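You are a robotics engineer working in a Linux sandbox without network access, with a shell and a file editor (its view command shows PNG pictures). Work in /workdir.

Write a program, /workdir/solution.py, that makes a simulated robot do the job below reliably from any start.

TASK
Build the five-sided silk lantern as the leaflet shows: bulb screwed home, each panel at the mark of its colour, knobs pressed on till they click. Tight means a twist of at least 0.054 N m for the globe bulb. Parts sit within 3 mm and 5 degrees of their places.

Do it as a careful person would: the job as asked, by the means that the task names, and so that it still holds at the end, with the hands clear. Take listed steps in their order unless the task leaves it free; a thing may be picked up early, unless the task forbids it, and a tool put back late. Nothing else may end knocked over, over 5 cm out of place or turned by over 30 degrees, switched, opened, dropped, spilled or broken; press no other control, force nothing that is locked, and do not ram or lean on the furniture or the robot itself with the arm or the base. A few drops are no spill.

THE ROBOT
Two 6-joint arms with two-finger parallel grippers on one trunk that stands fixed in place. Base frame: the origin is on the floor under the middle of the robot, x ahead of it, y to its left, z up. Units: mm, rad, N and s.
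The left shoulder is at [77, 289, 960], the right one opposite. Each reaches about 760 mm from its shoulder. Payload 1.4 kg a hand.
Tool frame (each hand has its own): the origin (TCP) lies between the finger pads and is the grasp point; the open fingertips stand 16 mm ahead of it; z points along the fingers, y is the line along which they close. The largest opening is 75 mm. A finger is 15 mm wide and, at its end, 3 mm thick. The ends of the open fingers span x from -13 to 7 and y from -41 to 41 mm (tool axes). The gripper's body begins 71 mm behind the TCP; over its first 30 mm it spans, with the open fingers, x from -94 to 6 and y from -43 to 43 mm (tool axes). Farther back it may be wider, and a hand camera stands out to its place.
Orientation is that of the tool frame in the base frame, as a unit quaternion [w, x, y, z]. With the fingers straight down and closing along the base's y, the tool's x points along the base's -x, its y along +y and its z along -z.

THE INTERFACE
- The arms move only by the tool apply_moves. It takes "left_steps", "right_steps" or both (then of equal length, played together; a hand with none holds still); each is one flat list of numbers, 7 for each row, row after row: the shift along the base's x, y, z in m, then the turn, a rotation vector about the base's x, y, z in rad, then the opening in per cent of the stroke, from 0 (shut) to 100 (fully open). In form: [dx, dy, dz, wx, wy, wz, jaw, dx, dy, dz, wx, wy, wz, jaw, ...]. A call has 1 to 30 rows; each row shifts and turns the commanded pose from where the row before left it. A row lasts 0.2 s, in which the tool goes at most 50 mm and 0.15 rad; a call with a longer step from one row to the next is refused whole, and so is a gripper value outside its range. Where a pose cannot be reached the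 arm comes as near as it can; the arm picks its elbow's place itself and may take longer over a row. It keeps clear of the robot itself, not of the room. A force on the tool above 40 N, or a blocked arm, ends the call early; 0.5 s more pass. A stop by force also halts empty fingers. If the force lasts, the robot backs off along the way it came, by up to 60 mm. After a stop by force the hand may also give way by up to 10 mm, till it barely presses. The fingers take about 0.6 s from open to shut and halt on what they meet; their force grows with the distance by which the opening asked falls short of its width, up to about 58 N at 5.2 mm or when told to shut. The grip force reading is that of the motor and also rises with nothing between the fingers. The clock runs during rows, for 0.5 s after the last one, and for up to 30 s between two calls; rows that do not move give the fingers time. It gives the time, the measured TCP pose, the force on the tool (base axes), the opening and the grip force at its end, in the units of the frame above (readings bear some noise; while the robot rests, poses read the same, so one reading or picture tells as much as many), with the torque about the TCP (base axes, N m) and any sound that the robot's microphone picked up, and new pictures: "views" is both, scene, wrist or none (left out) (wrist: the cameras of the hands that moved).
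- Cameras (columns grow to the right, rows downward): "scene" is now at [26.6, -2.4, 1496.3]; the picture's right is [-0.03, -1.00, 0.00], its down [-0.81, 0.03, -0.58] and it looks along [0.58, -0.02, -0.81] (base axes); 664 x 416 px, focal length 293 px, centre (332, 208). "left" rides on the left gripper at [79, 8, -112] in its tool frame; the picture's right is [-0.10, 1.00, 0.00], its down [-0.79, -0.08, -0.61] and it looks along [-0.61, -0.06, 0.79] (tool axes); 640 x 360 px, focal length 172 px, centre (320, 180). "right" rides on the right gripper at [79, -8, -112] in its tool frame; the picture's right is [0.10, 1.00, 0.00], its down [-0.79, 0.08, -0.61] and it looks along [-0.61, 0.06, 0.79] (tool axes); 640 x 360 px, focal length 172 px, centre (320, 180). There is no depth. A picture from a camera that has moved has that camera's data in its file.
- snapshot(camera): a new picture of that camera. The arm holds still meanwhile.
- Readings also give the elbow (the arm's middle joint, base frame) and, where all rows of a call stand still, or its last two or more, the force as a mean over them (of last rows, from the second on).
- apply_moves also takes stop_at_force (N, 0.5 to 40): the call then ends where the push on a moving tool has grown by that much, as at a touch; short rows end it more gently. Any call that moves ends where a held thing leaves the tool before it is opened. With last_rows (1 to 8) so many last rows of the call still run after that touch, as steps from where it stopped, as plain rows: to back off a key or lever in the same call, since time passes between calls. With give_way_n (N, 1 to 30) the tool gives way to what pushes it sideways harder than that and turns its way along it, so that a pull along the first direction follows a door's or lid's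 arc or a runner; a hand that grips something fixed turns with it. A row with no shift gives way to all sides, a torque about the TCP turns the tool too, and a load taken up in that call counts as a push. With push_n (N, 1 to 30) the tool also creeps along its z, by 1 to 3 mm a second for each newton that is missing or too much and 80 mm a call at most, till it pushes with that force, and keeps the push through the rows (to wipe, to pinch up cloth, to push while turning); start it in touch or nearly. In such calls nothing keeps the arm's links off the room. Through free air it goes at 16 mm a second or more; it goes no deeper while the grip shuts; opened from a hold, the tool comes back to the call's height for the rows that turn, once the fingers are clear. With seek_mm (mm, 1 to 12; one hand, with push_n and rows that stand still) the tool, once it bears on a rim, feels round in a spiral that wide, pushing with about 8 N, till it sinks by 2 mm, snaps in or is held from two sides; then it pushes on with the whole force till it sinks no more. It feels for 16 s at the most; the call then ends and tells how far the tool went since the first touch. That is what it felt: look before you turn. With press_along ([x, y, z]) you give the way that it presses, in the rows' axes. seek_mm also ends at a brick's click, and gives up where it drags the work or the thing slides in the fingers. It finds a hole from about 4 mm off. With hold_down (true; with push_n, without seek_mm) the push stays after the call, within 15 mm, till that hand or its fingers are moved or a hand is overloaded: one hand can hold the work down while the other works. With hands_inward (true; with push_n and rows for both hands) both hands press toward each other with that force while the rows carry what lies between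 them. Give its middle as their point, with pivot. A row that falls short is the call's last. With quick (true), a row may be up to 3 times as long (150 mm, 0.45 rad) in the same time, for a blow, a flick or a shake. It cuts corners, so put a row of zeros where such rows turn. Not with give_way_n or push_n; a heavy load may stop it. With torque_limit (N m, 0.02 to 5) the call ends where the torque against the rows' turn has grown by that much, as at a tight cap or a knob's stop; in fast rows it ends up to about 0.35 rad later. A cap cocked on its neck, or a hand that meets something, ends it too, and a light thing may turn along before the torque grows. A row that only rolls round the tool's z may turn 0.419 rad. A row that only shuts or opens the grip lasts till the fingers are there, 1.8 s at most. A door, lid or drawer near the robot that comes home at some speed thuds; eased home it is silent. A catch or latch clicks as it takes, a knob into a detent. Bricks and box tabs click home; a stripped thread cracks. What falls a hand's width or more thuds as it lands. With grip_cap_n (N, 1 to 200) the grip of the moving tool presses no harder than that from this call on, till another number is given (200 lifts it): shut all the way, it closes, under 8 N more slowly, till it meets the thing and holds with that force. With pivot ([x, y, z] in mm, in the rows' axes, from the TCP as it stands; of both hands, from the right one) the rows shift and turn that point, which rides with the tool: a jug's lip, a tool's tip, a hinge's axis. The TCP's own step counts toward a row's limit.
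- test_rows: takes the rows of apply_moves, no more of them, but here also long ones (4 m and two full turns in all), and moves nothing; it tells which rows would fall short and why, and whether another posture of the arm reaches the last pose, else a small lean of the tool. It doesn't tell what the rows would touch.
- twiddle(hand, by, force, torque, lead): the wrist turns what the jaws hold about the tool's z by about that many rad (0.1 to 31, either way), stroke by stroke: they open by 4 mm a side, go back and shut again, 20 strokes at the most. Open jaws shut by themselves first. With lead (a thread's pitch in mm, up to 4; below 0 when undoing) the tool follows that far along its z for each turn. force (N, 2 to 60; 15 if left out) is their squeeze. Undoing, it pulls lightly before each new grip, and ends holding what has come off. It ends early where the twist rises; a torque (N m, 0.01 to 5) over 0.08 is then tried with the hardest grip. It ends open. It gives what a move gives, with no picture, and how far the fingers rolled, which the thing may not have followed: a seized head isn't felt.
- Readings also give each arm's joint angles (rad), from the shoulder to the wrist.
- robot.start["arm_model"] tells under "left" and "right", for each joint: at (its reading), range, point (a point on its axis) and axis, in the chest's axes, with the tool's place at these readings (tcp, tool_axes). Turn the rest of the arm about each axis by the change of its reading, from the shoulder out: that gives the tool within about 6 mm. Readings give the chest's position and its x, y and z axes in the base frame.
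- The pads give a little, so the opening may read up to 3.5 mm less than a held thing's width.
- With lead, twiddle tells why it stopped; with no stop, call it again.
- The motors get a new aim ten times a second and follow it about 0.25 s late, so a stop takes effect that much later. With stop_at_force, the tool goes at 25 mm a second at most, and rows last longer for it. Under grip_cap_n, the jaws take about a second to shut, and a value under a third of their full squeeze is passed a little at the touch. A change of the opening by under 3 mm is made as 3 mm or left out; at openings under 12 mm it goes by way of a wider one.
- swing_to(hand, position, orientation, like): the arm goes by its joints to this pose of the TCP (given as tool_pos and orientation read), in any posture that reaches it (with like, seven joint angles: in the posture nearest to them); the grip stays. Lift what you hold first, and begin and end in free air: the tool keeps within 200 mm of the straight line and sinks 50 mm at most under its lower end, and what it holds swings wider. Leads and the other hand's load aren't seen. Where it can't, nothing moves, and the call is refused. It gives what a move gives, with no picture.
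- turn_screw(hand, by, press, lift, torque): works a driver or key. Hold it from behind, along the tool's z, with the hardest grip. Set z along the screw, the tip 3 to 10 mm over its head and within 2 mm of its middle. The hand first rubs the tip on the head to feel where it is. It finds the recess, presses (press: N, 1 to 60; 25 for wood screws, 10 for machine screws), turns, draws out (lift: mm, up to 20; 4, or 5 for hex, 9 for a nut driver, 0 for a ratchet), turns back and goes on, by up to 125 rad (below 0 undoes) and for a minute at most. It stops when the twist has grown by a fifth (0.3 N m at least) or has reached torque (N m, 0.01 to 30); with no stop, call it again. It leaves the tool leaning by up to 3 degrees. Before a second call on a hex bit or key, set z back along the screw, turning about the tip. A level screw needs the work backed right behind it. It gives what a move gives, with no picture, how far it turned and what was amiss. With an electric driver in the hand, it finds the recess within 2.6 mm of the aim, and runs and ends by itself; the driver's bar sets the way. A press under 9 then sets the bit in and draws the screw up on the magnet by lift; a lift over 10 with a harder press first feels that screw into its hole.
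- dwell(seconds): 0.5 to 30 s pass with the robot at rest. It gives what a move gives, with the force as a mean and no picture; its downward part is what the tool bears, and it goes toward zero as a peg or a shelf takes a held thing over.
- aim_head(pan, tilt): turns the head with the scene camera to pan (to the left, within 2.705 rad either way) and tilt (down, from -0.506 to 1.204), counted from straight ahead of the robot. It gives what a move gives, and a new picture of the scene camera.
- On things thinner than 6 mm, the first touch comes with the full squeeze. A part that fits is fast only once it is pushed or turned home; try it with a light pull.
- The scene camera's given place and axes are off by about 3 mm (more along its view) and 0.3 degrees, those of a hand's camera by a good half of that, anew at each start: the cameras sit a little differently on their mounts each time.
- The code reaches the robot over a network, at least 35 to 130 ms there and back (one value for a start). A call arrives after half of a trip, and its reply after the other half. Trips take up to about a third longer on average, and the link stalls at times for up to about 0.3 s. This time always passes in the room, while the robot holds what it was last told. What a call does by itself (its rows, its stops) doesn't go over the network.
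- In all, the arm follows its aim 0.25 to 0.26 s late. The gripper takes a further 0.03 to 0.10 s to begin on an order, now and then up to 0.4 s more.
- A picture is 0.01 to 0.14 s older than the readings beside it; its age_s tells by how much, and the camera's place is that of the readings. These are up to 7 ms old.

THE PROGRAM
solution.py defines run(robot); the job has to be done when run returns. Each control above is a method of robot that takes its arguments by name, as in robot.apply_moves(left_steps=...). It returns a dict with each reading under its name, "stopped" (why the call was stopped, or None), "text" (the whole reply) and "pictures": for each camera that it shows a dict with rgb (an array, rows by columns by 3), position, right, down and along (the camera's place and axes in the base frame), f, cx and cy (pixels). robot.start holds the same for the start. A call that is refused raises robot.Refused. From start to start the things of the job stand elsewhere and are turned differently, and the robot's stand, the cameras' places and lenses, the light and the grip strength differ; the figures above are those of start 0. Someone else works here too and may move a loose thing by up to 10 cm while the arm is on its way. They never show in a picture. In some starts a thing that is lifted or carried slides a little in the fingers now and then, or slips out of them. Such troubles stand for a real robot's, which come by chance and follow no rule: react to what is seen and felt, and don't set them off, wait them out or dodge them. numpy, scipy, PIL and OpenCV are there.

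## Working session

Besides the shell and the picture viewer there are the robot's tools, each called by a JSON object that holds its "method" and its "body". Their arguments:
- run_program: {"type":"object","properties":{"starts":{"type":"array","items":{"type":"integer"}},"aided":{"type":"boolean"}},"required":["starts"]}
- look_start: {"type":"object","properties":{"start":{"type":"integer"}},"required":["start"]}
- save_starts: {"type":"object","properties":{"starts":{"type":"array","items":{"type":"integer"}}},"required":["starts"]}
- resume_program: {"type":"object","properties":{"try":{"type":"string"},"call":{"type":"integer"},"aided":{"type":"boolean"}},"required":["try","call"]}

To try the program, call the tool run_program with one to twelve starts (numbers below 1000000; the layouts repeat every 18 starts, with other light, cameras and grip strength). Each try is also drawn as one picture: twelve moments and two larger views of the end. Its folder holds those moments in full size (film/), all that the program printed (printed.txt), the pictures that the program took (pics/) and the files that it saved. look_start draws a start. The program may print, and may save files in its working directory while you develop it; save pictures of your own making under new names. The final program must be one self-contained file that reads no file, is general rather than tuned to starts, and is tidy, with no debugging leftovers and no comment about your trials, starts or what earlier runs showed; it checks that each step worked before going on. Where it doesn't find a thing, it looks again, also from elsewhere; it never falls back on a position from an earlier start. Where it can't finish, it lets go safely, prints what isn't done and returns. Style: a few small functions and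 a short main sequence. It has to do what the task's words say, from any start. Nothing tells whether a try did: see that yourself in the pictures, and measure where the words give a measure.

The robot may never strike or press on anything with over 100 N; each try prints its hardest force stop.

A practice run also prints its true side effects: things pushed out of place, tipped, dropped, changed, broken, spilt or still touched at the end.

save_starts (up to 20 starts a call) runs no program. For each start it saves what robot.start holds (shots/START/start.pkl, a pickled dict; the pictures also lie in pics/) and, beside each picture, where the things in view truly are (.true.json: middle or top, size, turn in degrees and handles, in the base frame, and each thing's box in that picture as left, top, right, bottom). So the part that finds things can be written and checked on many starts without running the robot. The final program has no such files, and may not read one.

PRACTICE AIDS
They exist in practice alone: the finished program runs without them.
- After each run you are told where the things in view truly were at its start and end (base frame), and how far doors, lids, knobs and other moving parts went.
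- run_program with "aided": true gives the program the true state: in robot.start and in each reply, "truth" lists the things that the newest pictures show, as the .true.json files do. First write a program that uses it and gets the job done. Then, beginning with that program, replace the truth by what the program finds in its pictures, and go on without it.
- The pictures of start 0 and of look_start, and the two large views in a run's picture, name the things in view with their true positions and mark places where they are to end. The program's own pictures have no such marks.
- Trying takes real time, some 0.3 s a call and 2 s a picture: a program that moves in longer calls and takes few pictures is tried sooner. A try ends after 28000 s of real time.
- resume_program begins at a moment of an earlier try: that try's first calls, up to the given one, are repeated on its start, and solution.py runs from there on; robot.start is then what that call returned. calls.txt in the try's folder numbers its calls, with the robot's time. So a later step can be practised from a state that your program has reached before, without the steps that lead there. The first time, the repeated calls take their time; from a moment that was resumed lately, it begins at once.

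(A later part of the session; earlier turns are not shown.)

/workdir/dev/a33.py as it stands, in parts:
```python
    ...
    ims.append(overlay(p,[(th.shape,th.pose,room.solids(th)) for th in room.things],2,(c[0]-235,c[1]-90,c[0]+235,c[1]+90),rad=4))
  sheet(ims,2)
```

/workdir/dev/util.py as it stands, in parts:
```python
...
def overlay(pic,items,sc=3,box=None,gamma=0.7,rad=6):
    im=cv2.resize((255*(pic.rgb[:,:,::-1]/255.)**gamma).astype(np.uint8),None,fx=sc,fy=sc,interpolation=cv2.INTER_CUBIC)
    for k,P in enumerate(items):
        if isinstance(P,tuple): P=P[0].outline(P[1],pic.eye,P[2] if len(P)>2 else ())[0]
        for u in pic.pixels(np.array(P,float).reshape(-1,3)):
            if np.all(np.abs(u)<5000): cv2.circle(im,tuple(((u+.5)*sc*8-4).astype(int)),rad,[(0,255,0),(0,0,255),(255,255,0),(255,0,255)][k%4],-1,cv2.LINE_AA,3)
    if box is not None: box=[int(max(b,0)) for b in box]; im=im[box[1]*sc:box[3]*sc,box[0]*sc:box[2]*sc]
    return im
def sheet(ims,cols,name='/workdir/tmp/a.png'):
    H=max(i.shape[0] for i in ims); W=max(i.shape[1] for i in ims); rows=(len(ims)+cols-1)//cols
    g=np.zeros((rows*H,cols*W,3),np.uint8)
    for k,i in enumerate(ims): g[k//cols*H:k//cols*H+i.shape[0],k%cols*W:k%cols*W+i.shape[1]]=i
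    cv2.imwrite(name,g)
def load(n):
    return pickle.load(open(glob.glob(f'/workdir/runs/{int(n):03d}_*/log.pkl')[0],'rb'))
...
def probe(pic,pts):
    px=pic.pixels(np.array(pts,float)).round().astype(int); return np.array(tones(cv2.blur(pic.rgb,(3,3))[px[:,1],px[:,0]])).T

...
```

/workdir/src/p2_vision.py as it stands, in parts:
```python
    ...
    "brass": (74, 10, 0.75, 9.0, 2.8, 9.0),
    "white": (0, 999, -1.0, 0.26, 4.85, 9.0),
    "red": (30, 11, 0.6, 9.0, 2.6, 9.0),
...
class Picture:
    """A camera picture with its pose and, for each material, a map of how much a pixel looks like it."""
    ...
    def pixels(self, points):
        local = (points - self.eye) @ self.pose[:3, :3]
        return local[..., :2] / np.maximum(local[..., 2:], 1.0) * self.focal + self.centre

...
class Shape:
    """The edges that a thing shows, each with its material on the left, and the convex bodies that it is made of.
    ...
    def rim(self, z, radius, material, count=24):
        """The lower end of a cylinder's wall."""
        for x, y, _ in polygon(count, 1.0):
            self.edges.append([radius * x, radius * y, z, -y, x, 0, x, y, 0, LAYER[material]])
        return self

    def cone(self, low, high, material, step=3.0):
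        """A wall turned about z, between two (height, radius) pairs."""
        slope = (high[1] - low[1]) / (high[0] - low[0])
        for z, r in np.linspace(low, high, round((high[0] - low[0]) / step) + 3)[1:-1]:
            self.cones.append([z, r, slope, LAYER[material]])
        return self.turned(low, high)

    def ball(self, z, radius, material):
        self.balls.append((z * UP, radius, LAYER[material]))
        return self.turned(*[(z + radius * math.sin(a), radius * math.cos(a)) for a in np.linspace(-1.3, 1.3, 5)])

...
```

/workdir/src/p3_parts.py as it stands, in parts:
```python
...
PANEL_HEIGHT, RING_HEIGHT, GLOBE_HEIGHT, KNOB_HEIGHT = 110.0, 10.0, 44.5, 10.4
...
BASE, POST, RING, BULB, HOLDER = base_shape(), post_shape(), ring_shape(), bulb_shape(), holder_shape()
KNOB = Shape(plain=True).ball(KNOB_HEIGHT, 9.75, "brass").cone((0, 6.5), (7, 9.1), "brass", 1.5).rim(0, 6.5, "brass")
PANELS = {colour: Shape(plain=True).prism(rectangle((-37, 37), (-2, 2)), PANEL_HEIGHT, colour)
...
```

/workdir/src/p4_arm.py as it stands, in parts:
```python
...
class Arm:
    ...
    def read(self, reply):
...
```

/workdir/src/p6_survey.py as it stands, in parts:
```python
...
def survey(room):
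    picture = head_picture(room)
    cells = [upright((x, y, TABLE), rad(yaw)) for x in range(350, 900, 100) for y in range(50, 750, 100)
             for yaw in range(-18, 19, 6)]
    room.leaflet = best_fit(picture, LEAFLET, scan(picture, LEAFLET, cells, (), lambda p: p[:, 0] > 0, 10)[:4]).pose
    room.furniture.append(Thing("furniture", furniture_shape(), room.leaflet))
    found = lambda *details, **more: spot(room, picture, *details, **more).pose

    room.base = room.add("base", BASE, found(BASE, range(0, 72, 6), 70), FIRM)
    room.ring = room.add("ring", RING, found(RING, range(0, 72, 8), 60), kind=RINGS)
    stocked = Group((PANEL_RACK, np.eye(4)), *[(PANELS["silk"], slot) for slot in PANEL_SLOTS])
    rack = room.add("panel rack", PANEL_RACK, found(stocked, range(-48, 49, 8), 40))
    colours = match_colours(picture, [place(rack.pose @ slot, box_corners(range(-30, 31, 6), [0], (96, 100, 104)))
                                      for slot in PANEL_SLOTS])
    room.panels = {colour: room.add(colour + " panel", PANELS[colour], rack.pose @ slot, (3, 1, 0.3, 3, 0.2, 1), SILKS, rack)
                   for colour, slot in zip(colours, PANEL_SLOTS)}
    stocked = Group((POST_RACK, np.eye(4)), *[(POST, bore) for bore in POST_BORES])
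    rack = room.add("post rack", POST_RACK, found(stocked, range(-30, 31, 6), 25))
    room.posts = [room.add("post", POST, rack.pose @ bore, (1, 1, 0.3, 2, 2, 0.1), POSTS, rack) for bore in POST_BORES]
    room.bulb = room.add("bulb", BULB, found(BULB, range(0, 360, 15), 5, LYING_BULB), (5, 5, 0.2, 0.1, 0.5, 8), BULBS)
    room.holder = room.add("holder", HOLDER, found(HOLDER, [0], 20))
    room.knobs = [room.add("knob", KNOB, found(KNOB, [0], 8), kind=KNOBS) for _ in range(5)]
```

View /workdir/start0/pics/000_scene.png

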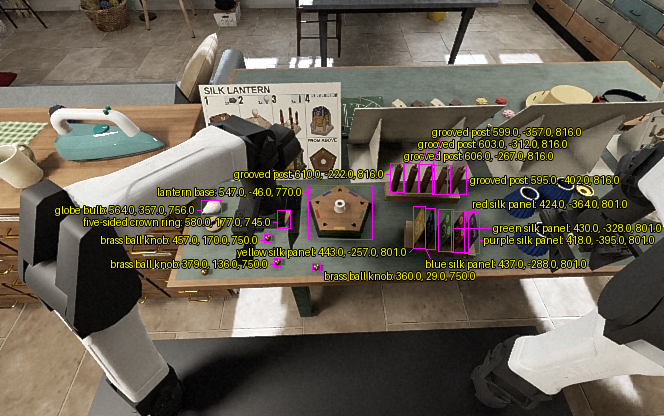

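```bash
cd /workdir/dev; cat > a34.py <<'E'
from a33 import *
ims=[]
for s in range(9):
    L=pickle.load(open(f'/workdir/runs/021_start{s}/log.pkl','rb')); r=next(r for r in L if r['call']=='aim_head'); p=Picture(r['pictures']['scene'])
    ring=[t for t in r['truth'] if 'ring' in t['name']][0]; c=p.pixels(np.array([ring['centre'][0]-110,ring['centre'][1]+10,745.]))
    ims.append(overlay(p,[],3,(c[0]-100,c[1]-60,c[0]+100,c[1]+50),gamma=0.8))
    ks=[t['centre'] for t in r['truth'] if 'knob' in t['name']]
    print(s,len(ks),[list(probe(p,[k])[0].round(2)) for k in ks][:3], 'table',probe(p,[np.array(ks[0])+[0,25,-10]])[0])
sheet(ims,3)
E
python a34.py
```

```text
0 3 [[np.float32(77.21), np.float32(0.81), np.float32(4.39)], [np.float32(75.52), np.float32(0.96), np.float32(4.27)], [np.float32(75.79), np.float32(0.93), np.float32(4.35)]] table [113.29   0.1    4.46]
1 3 [[np.float32(76.62), np.float32(1.2), np.float32(3.69)], [np.float32(74.81), np.float32(0.6), np.float32(4.84)], [np.float32(76.4), np.float32(0.68), np.float32(4.29)]] table [127.4    0.06   4.46]
2 3 [[np.float32(72.67), np.float32(0.86), np.float32(4.29)], [np.float32(75.67), np.float32(0.83), np.float32(4.21)], [np.float32(73.76), np.float32(0.61), np.float32(4.28)]] table [138.82   0.06   4.61]
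3 3 [[np.float32(75.26), np.float32(0.75), np.float32(4.59)], [np.float32(75.25), np.float32(0.72), np.float32(4.86)], [np.float32(76.62), np.float32(0.55), np.float32(4.74)]] table [102.52   0.12   4.77]
4 3 [[np.float32(75.17), np.float32(0.72), np.float32(4.8)], [np.float32(76.51), np.float32(0.63), np.float32(4.7)], [np.float32(74.8), np.float32(0.67), np.float32(4.75)]] table [109.01   0.12   4.76]
5 3 [[np.float32(75.97), np.float32(0.81), np.float32(4.53)], [np.float32(74.25), np.float32(0.73), np.float32(4.49)], [np.float32(77.89), np.float32(0.64), np.float32(4.67)]] table [170.29   0.08   4.6 ]
6 3 [[np.float32(70.33), np.float32(0.86), np.float32(4.24)], [np.float32(71.79), np.float32(0.76), np.float32(4.36)], [np.float32(72.6), np.float32(0.75), np.float32(4.41)]] table [121.24   0.11   4.6 ]
7 3 [[np.float32(74.4), np.float32(0.63), np.float32(4.63)], [np.float32(74.46), np.float32(0.86), np.float32(4.46)], [np.float32(74.49), np.float32(0.69), np.float32(4.56)]] table [116.94   0.09   4.7 ]
8 3 [[np.float32(75.06), np.float32(0.9), np.float32(4.35)], [np.float32(74.35), np.float32(0.94), np.float32(4.25)], [np.float32(73.51), np.float32(0.74), np.float32(4.61)]] table [130.53   0.1    4.41]
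```

View /workdir/tmp/a.png

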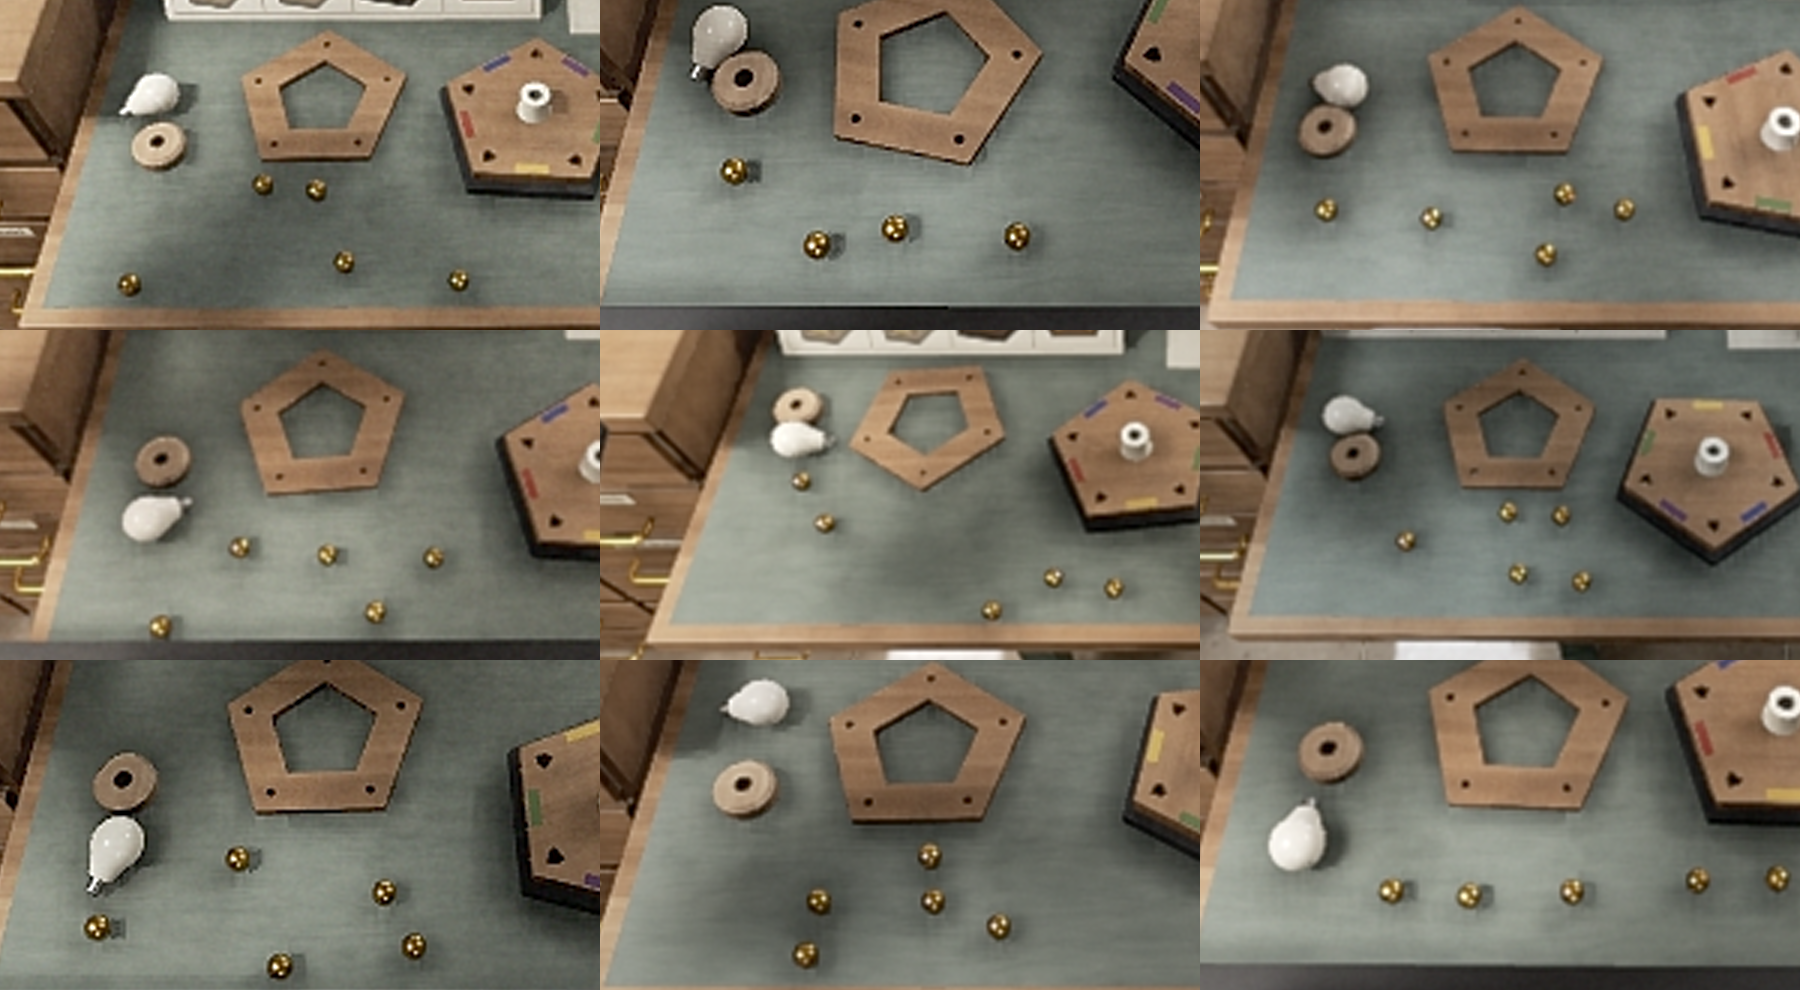

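{"method": "run_program", "body": {"starts": [9,10,11,12,13,14,15,16,17], "aided": true}}

```text
start 9: the program ran to its end; ended at 5 s after 4 calls; force stops 0; side effects: none; picture: runs/022_start9/film.png
truly, at the start (base frame, mm): lantern base middle [427.0, -33.0, 770.0], turned 97.0 degrees; grooved post middle [566.0, -243.0, 816.0], turned 172.0 degrees; blue silk panel middle [418.0, -281.0, 801.0], turned -8.0 degrees; grooved post middle [559.0, -287.0, 816.0], turned 172.0 degrees; red silk panel middle [407.0, -357.0, 801.0], turned -8.0 degrees; grooved post middle [553.0, -332.0, 816.0], turned 172.0 degrees; yellow silk panel middle [422.0, -250.0, 801.0], turned -8.0 degrees; grooved post middle [546.0, -376.0, 816.0], turned 172.0 degrees; green silk panel middle [412.0, -321.0, 801.0], turned -8.0 degrees; grooved post middle [540.0, -421.0, 816.0], turned 172.0 degrees; purple silk panel middle [403.0, -388.0, 801.0], turned -8.0 degrees; five-sided crown ring middle [511.0, 231.0, 745.0], turned -83.0 degrees; globe bulb middle [514.0, 412.0, 756.0], turned 62.0 degrees; brass ball knob middle [321.0, 112.0, 750.0], turned -5.0 degrees; brass ball knob middle [384.0, 132.0, 750.0], turned -64.0 degrees; brass ball knob middle [377.0, 223.0, 750.0], turned 17.0 degrees
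truly, at the end (base frame, mm): lantern base middle [427.0, -33.0, 770.0], turned 97.0 degrees; grooved post middle [566.0, -243.0, 816.0], turned 172.0 degrees; blue silk panel middle [418.0, -281.0, 801.0], turned -8.0 degrees; grooved post middle [559.0, -287.0, 816.0], turned 172.0 degrees; red silk panel middle [407.0, -357.0, 801.0], turned -8.0 degrees; grooved post middle [553.0, -332.0, 816.0], turned 172.0 degrees; yellow silk panel middle [422.0, -250.0, 801.0], turned -8.0 degrees; grooved post middle [546.0, -376.0, 816.0], turned 172.0 degrees; green silk panel middle [412.0, -321.0, 801.0], turned -8.0 degrees; grooved post middle [540.0, -421.0, 816.0], turned 172.0 degrees; purple silk panel middle [403.0, -388.0, 801.0], turned -8.0 degrees; five-sided crown ring middle [511.0, 231.0, 745.0], turned -83.0 degrees; globe bulb middle [514.0, 412.0, 756.0], turned 62.0 degrees; brass ball knob middle [321.0, 112.0, 750.0], turned -5.0 degrees; brass ball knob middle [384.0, 132.0, 750.0], turned -64.0 degrees; brass ball knob middle [377.0, 223.0, 750.0], turned 17.0 degrees

start 10: the program ran to its end; ended at 6 s after 4 calls; force stops 0; side effects: none; picture: runs/022_start10/film.png
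truly, at the start (base frame, mm): lantern base middle [450.0, -13.0, 770.0], turned -90.0 degrees; grooved post middle [502.0, -164.0, 816.0], turned 173.0 degrees; blue silk panel middle [352.0, -230.0, 801.0], turned 16.0 degrees; grooved post middle [497.0, -208.0, 816.0], turned 173.0 degrees; red silk panel middle [373.0, -304.0, 801.0], turned 16.0 degrees; grooved post middle [491.0, -253.0, 816.0], turned 173.0 degrees; yellow silk panel middle [343.0, -200.0, 801.0], turned 16.0 degrees; grooved post middle [486.0, -298.0, 816.0], turned 173.0 degrees; green silk panel middle [363.0, -269.0, 801.0], turned 16.0 degrees; grooved post middle [481.0, -342.0, 816.0], turned 173.0 degrees; purple silk panel middle [381.0, -334.0, 801.0], turned 16.0 degrees; five-sided crown ring middle [467.0, 236.0, 745.0], turned -89.0 degrees; globe bulb middle [392.0, 357.0, 756.0], turned -100.0 degrees; brass ball knob middle [311.0, 77.0, 750.0], turned -146.0 degrees; brass ball knob middle [334.0, 134.0, 750.0], turned 155.0 degrees; brass ball knob middle [323.0, 251.0, 750.0], turned 176.0 degrees
truly, at the end (base frame, mm): lantern base middle [450.0, -13.0, 770.0], turned -90.0 degrees; grooved post middle [502.0, -164.0, 816.0], turned 173.0 degrees; blue silk panel middle [352.0, -230.0, 801.0], turned 16.0 degrees; grooved post middle [497.0, -208.0, 816.0], turned 173.0 degrees; red silk panel middle [373.0, -304.0, 801.0], turned 16.0 degrees; grooved post middle [491.0, -253.0, 816.0], turned 173.0 degrees; yellow silk panel middle [343.0, -200.0, 801.0], turned 16.0 degrees; grooved post middle [486.0, -298.0, 816.0], turned 173.0 degrees; green silk panel middle [363.0, -269.0, 801.0], turned 16.0 degrees; grooved post middle [481.0, -342.0, 816.0],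 turned 173.0 degrees; purple silk panel middle [381.0, -334.0, 801.0], turned 16.0 degrees; five-sided crown ring middle [467.0, 236.0, 745.0], turned -89.0 degrees; globe bulb middle [392.0, 357.0, 756.0], turned -100.0 degrees; brass ball knob middle [311.0, 77.0, 750.0], turned -146.0 degrees; brass ball knob middle [334.0, 134.0, 750.0], turned 155.0 degrees; brass ball knob middle [323.0, 251.0, 750.0], turned 176.0 degrees

start 11: the program ran to its end; ended at 6 s after 4 calls; force stops 0; side effects: none; picture: runs/022_start11/film.png
truly, at the start (base frame, mm): lantern base middle [490.0, -120.0, 770.0], turned -90.0 degrees; grooved post middle [549.0, -274.0, 816.0], turned 176.0 degrees; blue silk panel middle [339.0, -306.0, 801.0], turned 7.0 degrees; grooved post middle [546.0, -319.0, 816.0], turned 176.0 degrees; red silk panel middle [348.0, -382.0, 801.0], turned 7.0 degrees; grooved post middle [542.0, -364.0, 816.0], turned 176.0 degrees; yellow silk panel middle [335.0, -275.0, 801.0], turned 7.0 degrees; grooved post middle [539.0, -408.0, 816.0], turned 176.0 degrees; green silk panel middle [344.0, -347.0, 801.0], turned 7.0 degrees; grooved post middle [535.0, -453.0, 816.0], turned 176.0 degrees; purple silk panel middle [352.0, -414.0, 801.0], turned 7.0 degrees; five-sided crown ring middle [502.0, 89.0, 745.0], turned 178.0 degrees; globe bulb middle [537.0, 308.0, 756.0], turned 112.0 degrees; brass ball knob middle [367.0, 10.0, 750.0], turned 1.0 degrees; brass ball knob middle [327.0, -55.0, 750.0], turned -90.0 degrees; brass ball knob middle [347.0, 77.0, 750.0], turned 73.0 degrees
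truly, at the end (base frame, mm): lantern base middle [490.0, -120.0, 770.0], turned -90.0 degrees; grooved post middle [549.0, -274.0, 816.0], turned 176.0 degrees; blue silk panel middle [339.0, -306.0, 801.0], turned 7.0 degrees; grooved post middle [546.0, -319.0, 816.0], turned 176.0 degrees; red silk panel middle [348.0, -382.0, 801.0], turned 7.0 degrees; grooved post middle [542.0, -364.0, 816.0], turned 176.0 degrees; yellow silk panel middle [335.0, -275.0, 801.0], turned 7.0 degrees; grooved post middle [539.0, -408.0, 816.0], turned 176.0 degrees; green silk panel middle [344.0, -347.0, 801.0], turned 7.0 degrees; grooved post middle [535.0, -453.0, 816.0], turned 176.0 degrees; purple silk panel middle [352.0, -414.0, 801.0], turned 7.0 degrees; five-sided crown ring middle [502.0, 89.0, 745.0], turned 178.0 degrees; globe bulb middle [537.0, 308.0, 756.0], turned 112.0 degrees; brass ball knob middle [367.0, 10.0, 750.0], turned 1.0 degrees; brass ball knob middle [327.0, -55.0, 750.0], turned -90.0 degrees; brass ball knob middle [347.0, 77.0, 750.0], turned 73.0 degrees

start 12: the program ran to its end; ended at 5 s after 4 calls; force stops 0; side effects: none; picture: runs/022_start12/film.png
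truly, at the start (base frame, mm): lantern base middle [347.0, 73.0, 770.0], turned 2.0 degrees; grooved post middle [425.0, -71.0, 816.0], turned -172.0 degrees; blue silk panel middle [296.0, -148.0, 801.0], turned 14.0 degrees; grooved post middle [432.0, -116.0, 816.0], turned -172.0 degrees; red silk panel middle [315.0, -222.0, 801.0], turned 14.0 degrees; grooved post middle [438.0, -160.0, 816.0], turned -172.0 degrees; yellow silk panel middle [289.0, -118.0, 801.0], turned 14.0 degrees; grooved post middle [445.0, -205.0, 816.0], turned -172.0 degrees; green silk panel middle [306.0, -187.0, 801.0], turned 14.0 degrees; grooved post middle [451.0, -250.0, 816.0], turned -172.0 degrees; purple silk panel middle [323.0, -253.0, 801.0], turned 14.0 degrees; five-sided crown ring middle [391.0, 306.0, 745.0], turned -179.0 degrees; globe bulb middle [450.0, 468.0, 756.0], turned -29.0 degrees; brass ball knob middle [203.0, 133.0, 750.0], turned 167.0 degrees; brass ball knob middle [241.0, 238.0, 750.0], turned -89.0 degrees; brass ball knob middle [193.0, 228.0, 750.0], turned -155.0 degrees
truly, at the end (base frame, mm): lantern base middle [347.0, 73.0, 770.0], turned 2.0 degrees; grooved post middle [425.0, -71.0, 816.0], turned -172.0 degrees; blue silk panel middle [296.0, -148.0, 801.0], turned 14.0 degrees; grooved post middle [432.0, -116.0, 816.0], turned -172.0 degrees; red silk panel middle [315.0, -222.0, 801.0], turned 14.0 degrees; grooved post middle [438.0, -160.0, 816.0], turned -172.0 degrees; yellow silk panel middle [289.0, -118.0, 801.0], turned 14.0 degrees; grooved post middle [445.0, -205.0, 816.0], turned -172.0 degrees; green silk panel middle [306.0, -187.0, 801.0], turned 14.0 degrees; grooved post middle [451.0, -250.0, 816.0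], turned -172.0 degrees; purple silk panel middle [323.0, -253.0, 801.0], turned 14.0 degrees; five-sided crown ring middle [391.0, 306.0, 745.0], turned -179.0 degrees; globe bulb middle [450.0, 468.0, 756.0], turned -29.0 degrees; brass ball knob middle [203.0, 133.0, 750.0], turned 167.0 degrees; brass ball knob middle [241.0, 238.0, 750.0], turned -89.0 degrees; brass ball knob middle [193.0, 228.0, 750.0], turned -155.0 degrees

start 13: the program ran to its end; ended at 6 s after 4 calls; force stops 0; side effects: none; picture: runs/022_start13/film.png
truly, at the start (base frame, mm): lantern base middle [329.0, -149.0, 770.0], turned 167.0 degrees; grooved post middle [411.0, -312.0, 816.0], turned -171.0 degrees; blue silk panel middle [292.0, -348.0, 801.0], turned -16.0 degrees; grooved post middle [418.0, -356.0, 816.0], turned -171.0 degrees; red silk panel middle [271.0, -422.0, 801.0], turned -16.0 degrees; grooved post middle [425.0, -401.0, 816.0], turned -171.0 degrees; yellow silk panel middle [301.0, -318.0, 801.0], turned -16.0 degrees; grooved post middle [432.0, -445.0, 816.0], turned -171.0 degrees; green silk panel middle [281.0, -388.0, 801.0], turned -16.0 degrees; grooved post middle [439.0, -490.0, 816.0], turned -171.0 degrees; purple silk panel middle [263.0, -452.0, 801.0], turned -16.0 degrees; five-sided crown ring middle [406.0, 133.0, 745.0], turned -104.0 degrees; globe bulb middle [308.0, 312.0, 756.0], turned 84.0 degrees; brass ball knob middle [275.0, 65.0, 750.0], turned -86.0 degrees; brass ball knob middle [258.0, 18.0, 750.0], turned 178.0 degrees; brass ball knob middle [228.0, 93.0, 750.0], turned -87.0 degrees
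truly, at the end (base frame, mm): lantern base middle [329.0, -149.0, 770.0], turned 167.0 degrees; grooved post middle [411.0, -312.0, 816.0], turned -171.0 degrees; blue silk panel middle [292.0, -348.0, 801.0], turned -16.0 degrees; grooved post middle [418.0, -356.0, 816.0], turned -171.0 degrees; red silk panel middle [271.0, -422.0, 801.0], turned -16.0 degrees; grooved post middle [425.0, -401.0, 816.0], turned -171.0 degrees; yellow silk panel middle [301.0, -318.0, 801.0], turned -16.0 degrees; grooved post middle [432.0, -445.0, 816.0], turned -171.0 degrees; green silk panel middle [281.0, -388.0, 801.0], turned -16.0 degrees; grooved post middle [439.0, -490.0, 816.0], turned -171.0 degrees; purple silk panel middle [263.0, -452.0, 801.0], turned -16.0 degrees; five-sided crown ring middle [406.0, 133.0, 745.0], turned -104.0 degrees; globe bulb middle [308.0, 312.0, 756.0], turned 84.0 degrees; brass ball knob middle [275.0, 65.0, 750.0], turned -86.0 degrees; brass ball knob middle [258.0, 18.0, 750.0], turned 178.0 degrees; brass ball knob middle [228.0, 93.0, 750.0], turned -87.0 degrees

start 14: the program ran to its end; ended at 6 s after 4 calls; force stops 0; side effects: none; picture: runs/022_start14/film.png
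truly, at the start (base frame, mm): lantern base middle [431.0, -105.0, 770.0], turned -94.0 degrees; grooved post middle [471.0, -295.0, 816.0], turned -171.0 degrees; blue silk panel middle [335.0, -298.0, 801.0], turned 4.0 degrees; grooved post middle [478.0, -339.0, 816.0], turned -171.0 degrees; red silk panel middle [340.0, -375.0, 801.0], turned 4.0 degrees; grooved post middle [485.0, -383.0, 816.0], turned -171.0 degrees; yellow silk panel middle [333.0, -267.0, 801.0], turned 4.0 degrees; grooved post middle [492.0, -428.0, 816.0], turned -171.0 degrees; green silk panel middle [338.0, -339.0, 801.0], turned 4.0 degrees; grooved post middle [499.0, -472.0, 816.0], turned -171.0 degrees; purple silk panel middle [342.0, -406.0, 801.0], turned 4.0 degrees; five-sided crown ring middle [456.0, 196.0, 745.0], turned -86.0 degrees; globe bulb middle [316.0, 399.0, 756.0], turned 156.0 degrees; brass ball knob middle [290.0, 62.0, 750.0], turned 74.0 degrees; brass ball knob middle [239.0, 60.0, 750.0], turned -66.0 degrees; brass ball knob middle [321.0, 119.0, 750.0], turned 175.0 degrees
truly, at the end (base frame, mm): lantern base middle [431.0, -105.0, 770.0], turned -94.0 degrees; grooved post middle [471.0, -295.0, 816.0], turned -171.0 degrees; blue silk panel middle [335.0, -298.0, 801.0], turned 4.0 degrees; grooved post middle [478.0, -339.0, 816.0], turned -171.0 degrees; red silk panel middle [340.0, -375.0, 801.0], turned 4.0 degrees; grooved post middle [485.0, -383.0, 816.0], turned -171.0 degrees; yellow silk panel middle [333.0, -267.0, 801.0], turned 4.0 degrees; grooved post middle [492.0, -428.0, 816.0], turned -171.0 degrees; green silk panel middle [338.0, -339.0, 801.0], turned 4.0 degrees; grooved post middle [499.0, -472.0, 816.0], turned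 -171.0 degrees; purple silk panel middle [342.0, -406.0, 801.0], turned 4.0 degrees; five-sided crown ring middle [456.0, 196.0, 745.0], turned -86.0 degrees; globe bulb middle [316.0, 399.0, 756.0], turned 156.0 degrees; brass ball knob middle [290.0, 62.0, 750.0], turned 74.0 degrees; brass ball knob middle [239.0, 60.0, 750.0], turned -66.0 degrees; brass ball knob middle [321.0, 119.0, 750.0], turned 175.0 degrees

start 15: the program ran to its end; ended at 6 s after 4 calls; force stops 0; side effects: none; picture: runs/022_start15/film.png
truly, at the start (base frame, mm): lantern base middle [383.0, -8.0, 770.0], turned 81.0 degrees; grooved post middle [435.0, -200.0, 816.0], turned -172.0 degrees; blue silk panel middle [316.0, -267.0, 801.0], turned 10.0 degrees; grooved post middle [441.0, -245.0, 816.0], turned -172.0 degrees; red silk panel middle [330.0, -343.0, 801.0], turned 10.0 degrees; grooved post middle [447.0, -289.0, 816.0], turned -172.0 degrees; yellow silk panel middle [310.0, -236.0, 801.0], turned 10.0 degrees; grooved post middle [453.0, -334.0, 816.0], turned -172.0 degrees; green silk panel middle [323.0, -307.0, 801.0], turned 10.0 degrees; grooved post middle [460.0, -378.0, 816.0], turned -172.0 degrees; purple silk panel middle [335.0, -373.0, 801.0], turned 10.0 degrees; five-sided crown ring middle [420.0, 219.0, 745.0], turned -90.0 degrees; globe bulb middle [415.0, 377.0, 756.0], turned -130.0 degrees; brass ball knob middle [292.0, 208.0, 750.0], turned -14.0 degrees; brass ball knob middle [195.0, 78.0, 750.0], turned -81.0 degrees; brass ball knob middle [297.0, 260.0, 750.0], turned -126.0 degrees
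truly, at the end (base frame, mm): lantern base middle [383.0, -8.0, 770.0], turned 81.0 degrees; grooved post middle [435.0, -200.0, 816.0], turned -172.0 degrees; blue silk panel middle [316.0, -267.0, 801.0], turned 10.0 degrees; grooved post middle [441.0, -245.0, 816.0], turned -172.0 degrees; red silk panel middle [330.0, -343.0, 801.0], turned 10.0 degrees; grooved post middle [447.0, -289.0, 816.0], turned -172.0 degrees; yellow silk panel middle [310.0, -236.0, 801.0], turned 10.0 degrees; grooved post middle [453.0, -334.0, 816.0], turned -172.0 degrees; green silk panel middle [323.0, -307.0, 801.0], turned 10.0 degrees; grooved post middle [460.0, -378.0, 816.0], turned -172.0 degrees; purple silk panel middle [335.0, -373.0, 801.0], turned 10.0 degrees; five-sided crown ring middle [420.0, 219.0, 745.0], turned -90.0 degrees; globe bulb middle [415.0, 377.0, 756.0], turned -130.0 degrees; brass ball knob middle [292.0, 208.0, 750.0], turned -14.0 degrees; brass ball knob middle [195.0, 78.0, 750.0], turned -81.0 degrees; brass ball knob middle [297.0, 260.0, 750.0], turned -126.0 degrees

start 16: the program ran to its end; ended at 5 s after 4 calls; force stops 0; side effects: none; picture: runs/022_start16/film.png
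truly, at the start (base frame, mm): lantern base middle [426.0, -31.0, 770.0], turned -88.0 degrees; grooved post middle [545.0, -253.0, 816.0], turned -177.0 degrees; blue silk panel middle [369.0, -272.0, 801.0], turned 6.0 degrees; grooved post middle [547.0, -298.0, 816.0], turned -177.0 degrees; red silk panel middle [377.0, -348.0, 801.0], turned 6.0 degrees; grooved post middle [550.0, -343.0, 816.0], turned -177.0 degrees; yellow silk panel middle [366.0, -240.0, 801.0], turned 6.0 degrees; grooved post middle [552.0, -388.0, 816.0], turned -177.0 degrees; green silk panel middle [373.0, -312.0, 801.0], turned 6.0 degrees; grooved post middle [554.0, -433.0, 816.0], turned -177.0 degrees; purple silk panel middle [381.0, -379.0, 801.0], turned 6.0 degrees; five-sided crown ring middle [512.0, 179.0, 745.0], turned -89.0 degrees; globe bulb middle [548.0, 346.0, 756.0], turned 94.0 degrees; brass ball knob middle [370.0, 132.0, 750.0], turned -56.0 degrees; brass ball knob middle [390.0, 190.0, 750.0], turned 63.0 degrees; brass ball knob middle [328.0, 142.0, 750.0], turned 79.0 degrees
truly, at the end (base frame, mm): lantern base middle [426.0, -31.0, 770.0], turned -88.0 degrees; grooved post middle [545.0, -253.0, 816.0], turned -177.0 degrees; blue silk panel middle [369.0, -272.0, 801.0], turned 6.0 degrees; grooved post middle [547.0, -298.0, 816.0], turned -177.0 degrees; red silk panel middle [377.0, -348.0, 801.0], turned 6.0 degrees; grooved post middle [550.0, -343.0, 816.0], turned -177.0 degrees; yellow silk panel middle [366.0, -240.0, 801.0], turned 6.0 degrees; grooved post middle [552.0, -388.0, 816.0], turned -177.0 degrees; green silk panel middle [373.0, -312.0, 801.0], turned 6.0 degrees; grooved post middle [554.0, -433.0, 816.0], turned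 -177.0 degrees; purple silk panel middle [381.0, -379.0, 801.0], turned 6.0 degrees; five-sided crown ring middle [512.0, 179.0, 745.0], turned -89.0 degrees; globe bulb middle [548.0, 346.0, 756.0], turned 94.0 degrees; brass ball knob middle [370.0, 132.0, 750.0], turned -56.0 degrees; brass ball knob middle [390.0, 190.0, 750.0], turned 63.0 degrees; brass ball knob middle [328.0, 142.0, 750.0], turned 79.0 degrees

start 17: the program ran to its end; ended at 5 s after 4 calls; force stops 0; side effects: none; picture: runs/022_start17/film.png
truly, at the start (base frame, mm): lantern base middle [460.0, 6.0, 770.0], turned -178.0 degrees; grooved post middle [563.0, -144.0, 816.0], turned 180.0 degrees; blue silk panel middle [446.0, -180.0, 801.0], turned -23.0 degrees; grooved post middle [563.0, -189.0, 816.0], turned 180.0 degrees; red silk panel middle [416.0, -250.0, 801.0], turned -23.0 degrees; grooved post middle [563.0, -234.0, 816.0], turned 180.0 degrees; yellow silk panel middle [459.0, -151.0, 801.0], turned -23.0 degrees; grooved post middle [562.0, -279.0, 816.0], turned 180.0 degrees; green silk panel middle [430.0, -217.0, 801.0], turned -23.0 degrees; grooved post middle [562.0, -324.0, 816.0], turned 180.0 degrees; purple silk panel middle [404.0, -279.0, 801.0], turned -23.0 degrees; five-sided crown ring middle [564.0, 280.0, 745.0], turned -90.0 degrees; globe bulb middle [579.0, 412.0, 756.0], turned -108.0 degrees; brass ball knob middle [432.0, 248.0, 750.0], turned 71.0 degrees; brass ball knob middle [416.0, 164.0, 750.0], turned 169.0 degrees; brass ball knob middle [359.0, 193.0, 750.0], turned 0.0 degrees
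truly, at the end (base frame, mm): lantern base middle [460.0, 6.0, 770.0], turned -178.0 degrees; grooved post middle [563.0, -144.0, 816.0], turned 180.0 degrees; blue silk panel middle [446.0, -180.0, 801.0], turned -23.0 degrees; grooved post middle [563.0, -189.0, 816.0], turned 180.0 degrees; red silk panel middle [416.0, -250.0, 801.0], turned -23.0 degrees; grooved post middle [563.0, -234.0, 816.0], turned 180.0 degrees; yellow silk panel middle [459.0, -151.0, 801.0], turned -23.0 degrees; grooved post middle [562.0, -279.0, 816.0], turned 180.0 degrees; green silk panel middle [430.0, -217.0, 801.0], turned -23.0 degrees; grooved post middle [562.0, -324.0, 816.0], turned 180.0 degrees; purple silk panel middle [404.0, -279.0, 801.0], turned -23.0 degrees; five-sided crown ring middle [564.0, 280.0, 745.0], turned -90.0 degrees; globe bulb middle [579.0, 412.0, 756.0], turned -108.0 degrees; brass ball knob middle [432.0, 248.0, 750.0], turned 71.0 degrees; brass ball knob middle [416.0, 164.0, 750.0], turned 169.0 degrees; brass ball knob middle [359.0, 193.0, 750.0], turned 0.0 degrees
```

```bash
cd /workdir; mv runs/022_start9 runs/021_start9; for s in 10 11 12 13 14 15 16 17; do mv runs/022_start$s runs/021_start$s; done
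python - <<'E'
import re
p='src/p2_vision.py'; s=open(p).read()
s=s.replace('''    "white": (0''','''    "gold": (72, 12, 0.3, 9.0, 2.6, 9.0),
    "white": (0''')
open(p,'w').write(s)
p='src/p3_parts.py'; s=open(p).read()
s=s.replace('''KNOB = Shape(plain=True).ball(KNOB_HEIGHT, 9.75, "brass").cone((0, 6.5), (7, 9.1), "brass", 1.5).rim(0, 6.5, "brass")''','''KNOB = Shape(plain=True).ball(KNOB_HEIGHT, 9.75, "gold").cone((0, 6.5), (7, 9.1), "gold", 1.5).rim(0, 6.5, "gold")''')
open(p,'w').write(s)
p='src/p6_survey.py'; s=open(p).read()
s=s.replace("found(HOLDER, [0], 20)","found(HOLDER, [0], 12)")
open(p,'w').write(s)
E
cd dev; sed -i "s#sheet(ims,2)#sheet(ims,2,'/workdir/tmp/a%s.png'%sys.argv[2])#" a33.py; export OMP_NUM_THREADS=1 OPENBLAS_NUM_THREADS=1; (python a33.py 21 0 1 2 3 4 5 6 7 8 > ../tmp/o1.txt 2>&1 &  python a33.py 21 9 10 11 12 13 14 15 16 17 > ../tmp/o2.txt 2>&1; wait); cat ../tmp/o1.txt ../tmp/o2.txt
```

```text
0 0.99/240 0.91/310 0.94/301 0.50/394 0.82/680 0.85/44 0.85/17 1.00/55 0.98/53 0.98/52 0.95/53 0.92/54 | ba3 ri9 ye5 bl4 gr6 re6 pu5 po4 po4 po4 po4 po5 bu2 kn55 kn191 kn2 kn2 kn2 19.1s
1 0.88/214 0.89/302 0.96/308 0.53/384 0.88/696 0.79/41 0.85/17 1.00/58 0.95/53 1.00/41 0.93/42 0.65/36 | ba6 ri12 ye7 bl11 gr7 re7 pu11 po8 po8 po7 po8 po8 bu5 kn53 kn130 kn6 kn5 kn217 19.2s
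2 0.98/237 0.90/306 1.00/319 0.62/447 0.80/645 0.91/48 0.80/16 0.98/56 0.98/44 0.97/56 0.89/49 0.85/51 | ba6 ri4 ye7 bl5 gr7 re7 pu5 po5 po4 po5 po5 po5 bu7 kn6 kn6 kn6 kn209 kn114 20.4s
3 0.97/235 0.84/287 0.93/299 0.66/480 0.82/663 0.98/52 0.75/15 0.95/55 0.90/53 0.95/40 0.91/41 0.93/37 | ba4 ri14 ye3 bl5 gr3 re2 pu3 po5 po5 po4 po4 po4 bu5 kn6 kn99 kn5 kn68 kn5 21.8s
4 0.91/221 0.92/313 0.93/296 0.56/408 0.79/606 0.86/44 0.45/9 0.93/55 0.86/51 0.81/44 0.80/43 0.66/19 | ba1 ri10 ye2 bl6 gr2 re3 pu6 po1 po1 po1 po1 po2 bu4 kn1 kn1 kn215 kn275 kn333 22.5s
5 0.53/129 0.91/308 1.00/319 0.58/419 0.75/610 0.98/50 0.80/16 0.97/57 0.76/44 0.96/43 0.79/34 0.71/41 | ba2 ri6 ye2 bl7 gr2 re3 pu7 po4 po4 po4 po4 po3 bu7 kn1 kn109 kn65 kn1 kn5 22.5s
6 0.85/205 0.90/306 0.97/311 0.60/440 0.85/691 0.81/43 0.90/18 1.00/42 0.96/55 0.91/52 0.93/39 0.93/37 | ba2 ri8 ye5 bl5 gr6 re6 pu5 po3 po4 po4 po4 po4 bu2 kn2 kn97 kn149 kn2 kn2 22.2s
7 0.85/206 0.91/310 0.94/302 0.50/359 0.86/671 0.94/50 0.85/17 0.95/57 0.96/54 0.96/53 0.96/52 0.91/50 | ba7 ri14 ye7 bl3 gr7 re7 pu3 po9 po9 po9 po9 po8 bu4 kn5 kn5 kn94 kn5 kn108 23.2s
8 0.98/237 0.91/309 0.95/305 0.64/465 0.85/694 0.96/53 0.80/16 0.97/57 0.93/42 0.90/37 0.88/37 0.88/37 | ba2 ri5 ye4 bl3 gr4 re4 pu2 po2 po2 po2 po2 po2 bu4 kn143 kn81 kn3 kn3 kn4 23.1s
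9 0.93/224 0.91/308 0.92/295 0.55/424 0.79/635 0.98/52 0.20/4 0.95/57 0.94/51 0.91/49 0.89/50 0.89/49 | ba4 ri8 ye7 bl6 gr7 re8 pu7 po6 po6 po6 po6 po6 bu5 kn3 kn172 kn161 kn3 kn4 20.4s
10 0.96/232 0.92/313 0.93/299 0.51/376 0.85/608 0.94/51 0.80/16 0.97/58 0.97/56 0.95/56 0.93/51 0.91/50 | ba3 ri10 ye4 bl1 gr4 re4 pu2 po4 po4 po4 po4 po4 bu5 kn4 kn90 kn4 kn88 kn4 20.2s
11 0.98/236 0.86/293 0.88/280 0.62/451 0.86/713 0.94/50 0.90/18 0.97/57 0.93/55 0.90/52 0.89/50 0.89/49 | ba5 ri7 ye6 bl10 gr6 re7 pu9 po5 po5 po6 po6 po6 bu5 kn4 kn5 kn5 kn64 kn229 21.5s
12 0.95/230 0.91/310 0.99/317 0.31/245 0.71/583 0.98/52 0.35/7 1.00/60 0.98/53 0.93/51 0.95/39 0.57/30 | ba7 ri16 ye6 bl3 gr5 re5 pu1 po7 po8 po7 po8 po8 bu9 kn7 kn226 kn109 kn8 kn221 22.6s
13 0.95/231 0.88/299 0.99/318 0.54/408 0.77/623 1.00/53 0.40/8 1.00/41 0.86/49 0.84/38 0.86/36 0.57/25 | ba3 ri11 ye2 bl7 gr2 re3 pu7 po2 po3 po2 po3 po2 bu2 kn3 kn212 kn45 kn2 kn2 23.5s
14 0.57/138 0.87/296 0.97/309 0.57/422 0.83/674 0.93/51 0.60/12 0.98/56 0.85/51 0.91/42 0.90/38 0.85/46 | ba6 ri5 ye12 bl12 gr12 re13 pu13 po12 po12 po12 po12 po12 bu13 kn121 kn10 kn10 kn11 kn223 22.7s
15 0.60/144 0.91/309 0.99/316 0.51/379 0.84/693 0.98/45 0.70/14 1.00/55 0.91/52 0.92/54 0.94/51 0.90/36 | ba8 ri4 ye10 bl11 gr10 re10 pu12 po10 po10 po10 po10 po9 bu10 kn6 kn6 kn68 kn113 kn7 22.3s
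16 0.99/239 0.87/295 0.96/308 0.55/406 0.82/679 0.79/42 0.50/10 1.00/55 0.96/53 0.93/51 0.79/44 0.88/53 | ba5 ri5 ye6 bl8 gr7 re7 pu8 po4 po5 po4 po4 po5 bu240 kn99 kn6 kn84 kn5 kn5 24.1s
17 0.95/229 0.89/301 0.85/272 0.45/366 0.80/642 0.90/43 0.85/17 0.93/51 0.93/50 0.85/47 0.82/45 0.81/44 | ba1 ri9 ye2 bl3 gr2 re2 pu3 po2 po3 po3 po3 po3 bu3 kn1 kn1 kn51 kn4 kn225 22.2s
```

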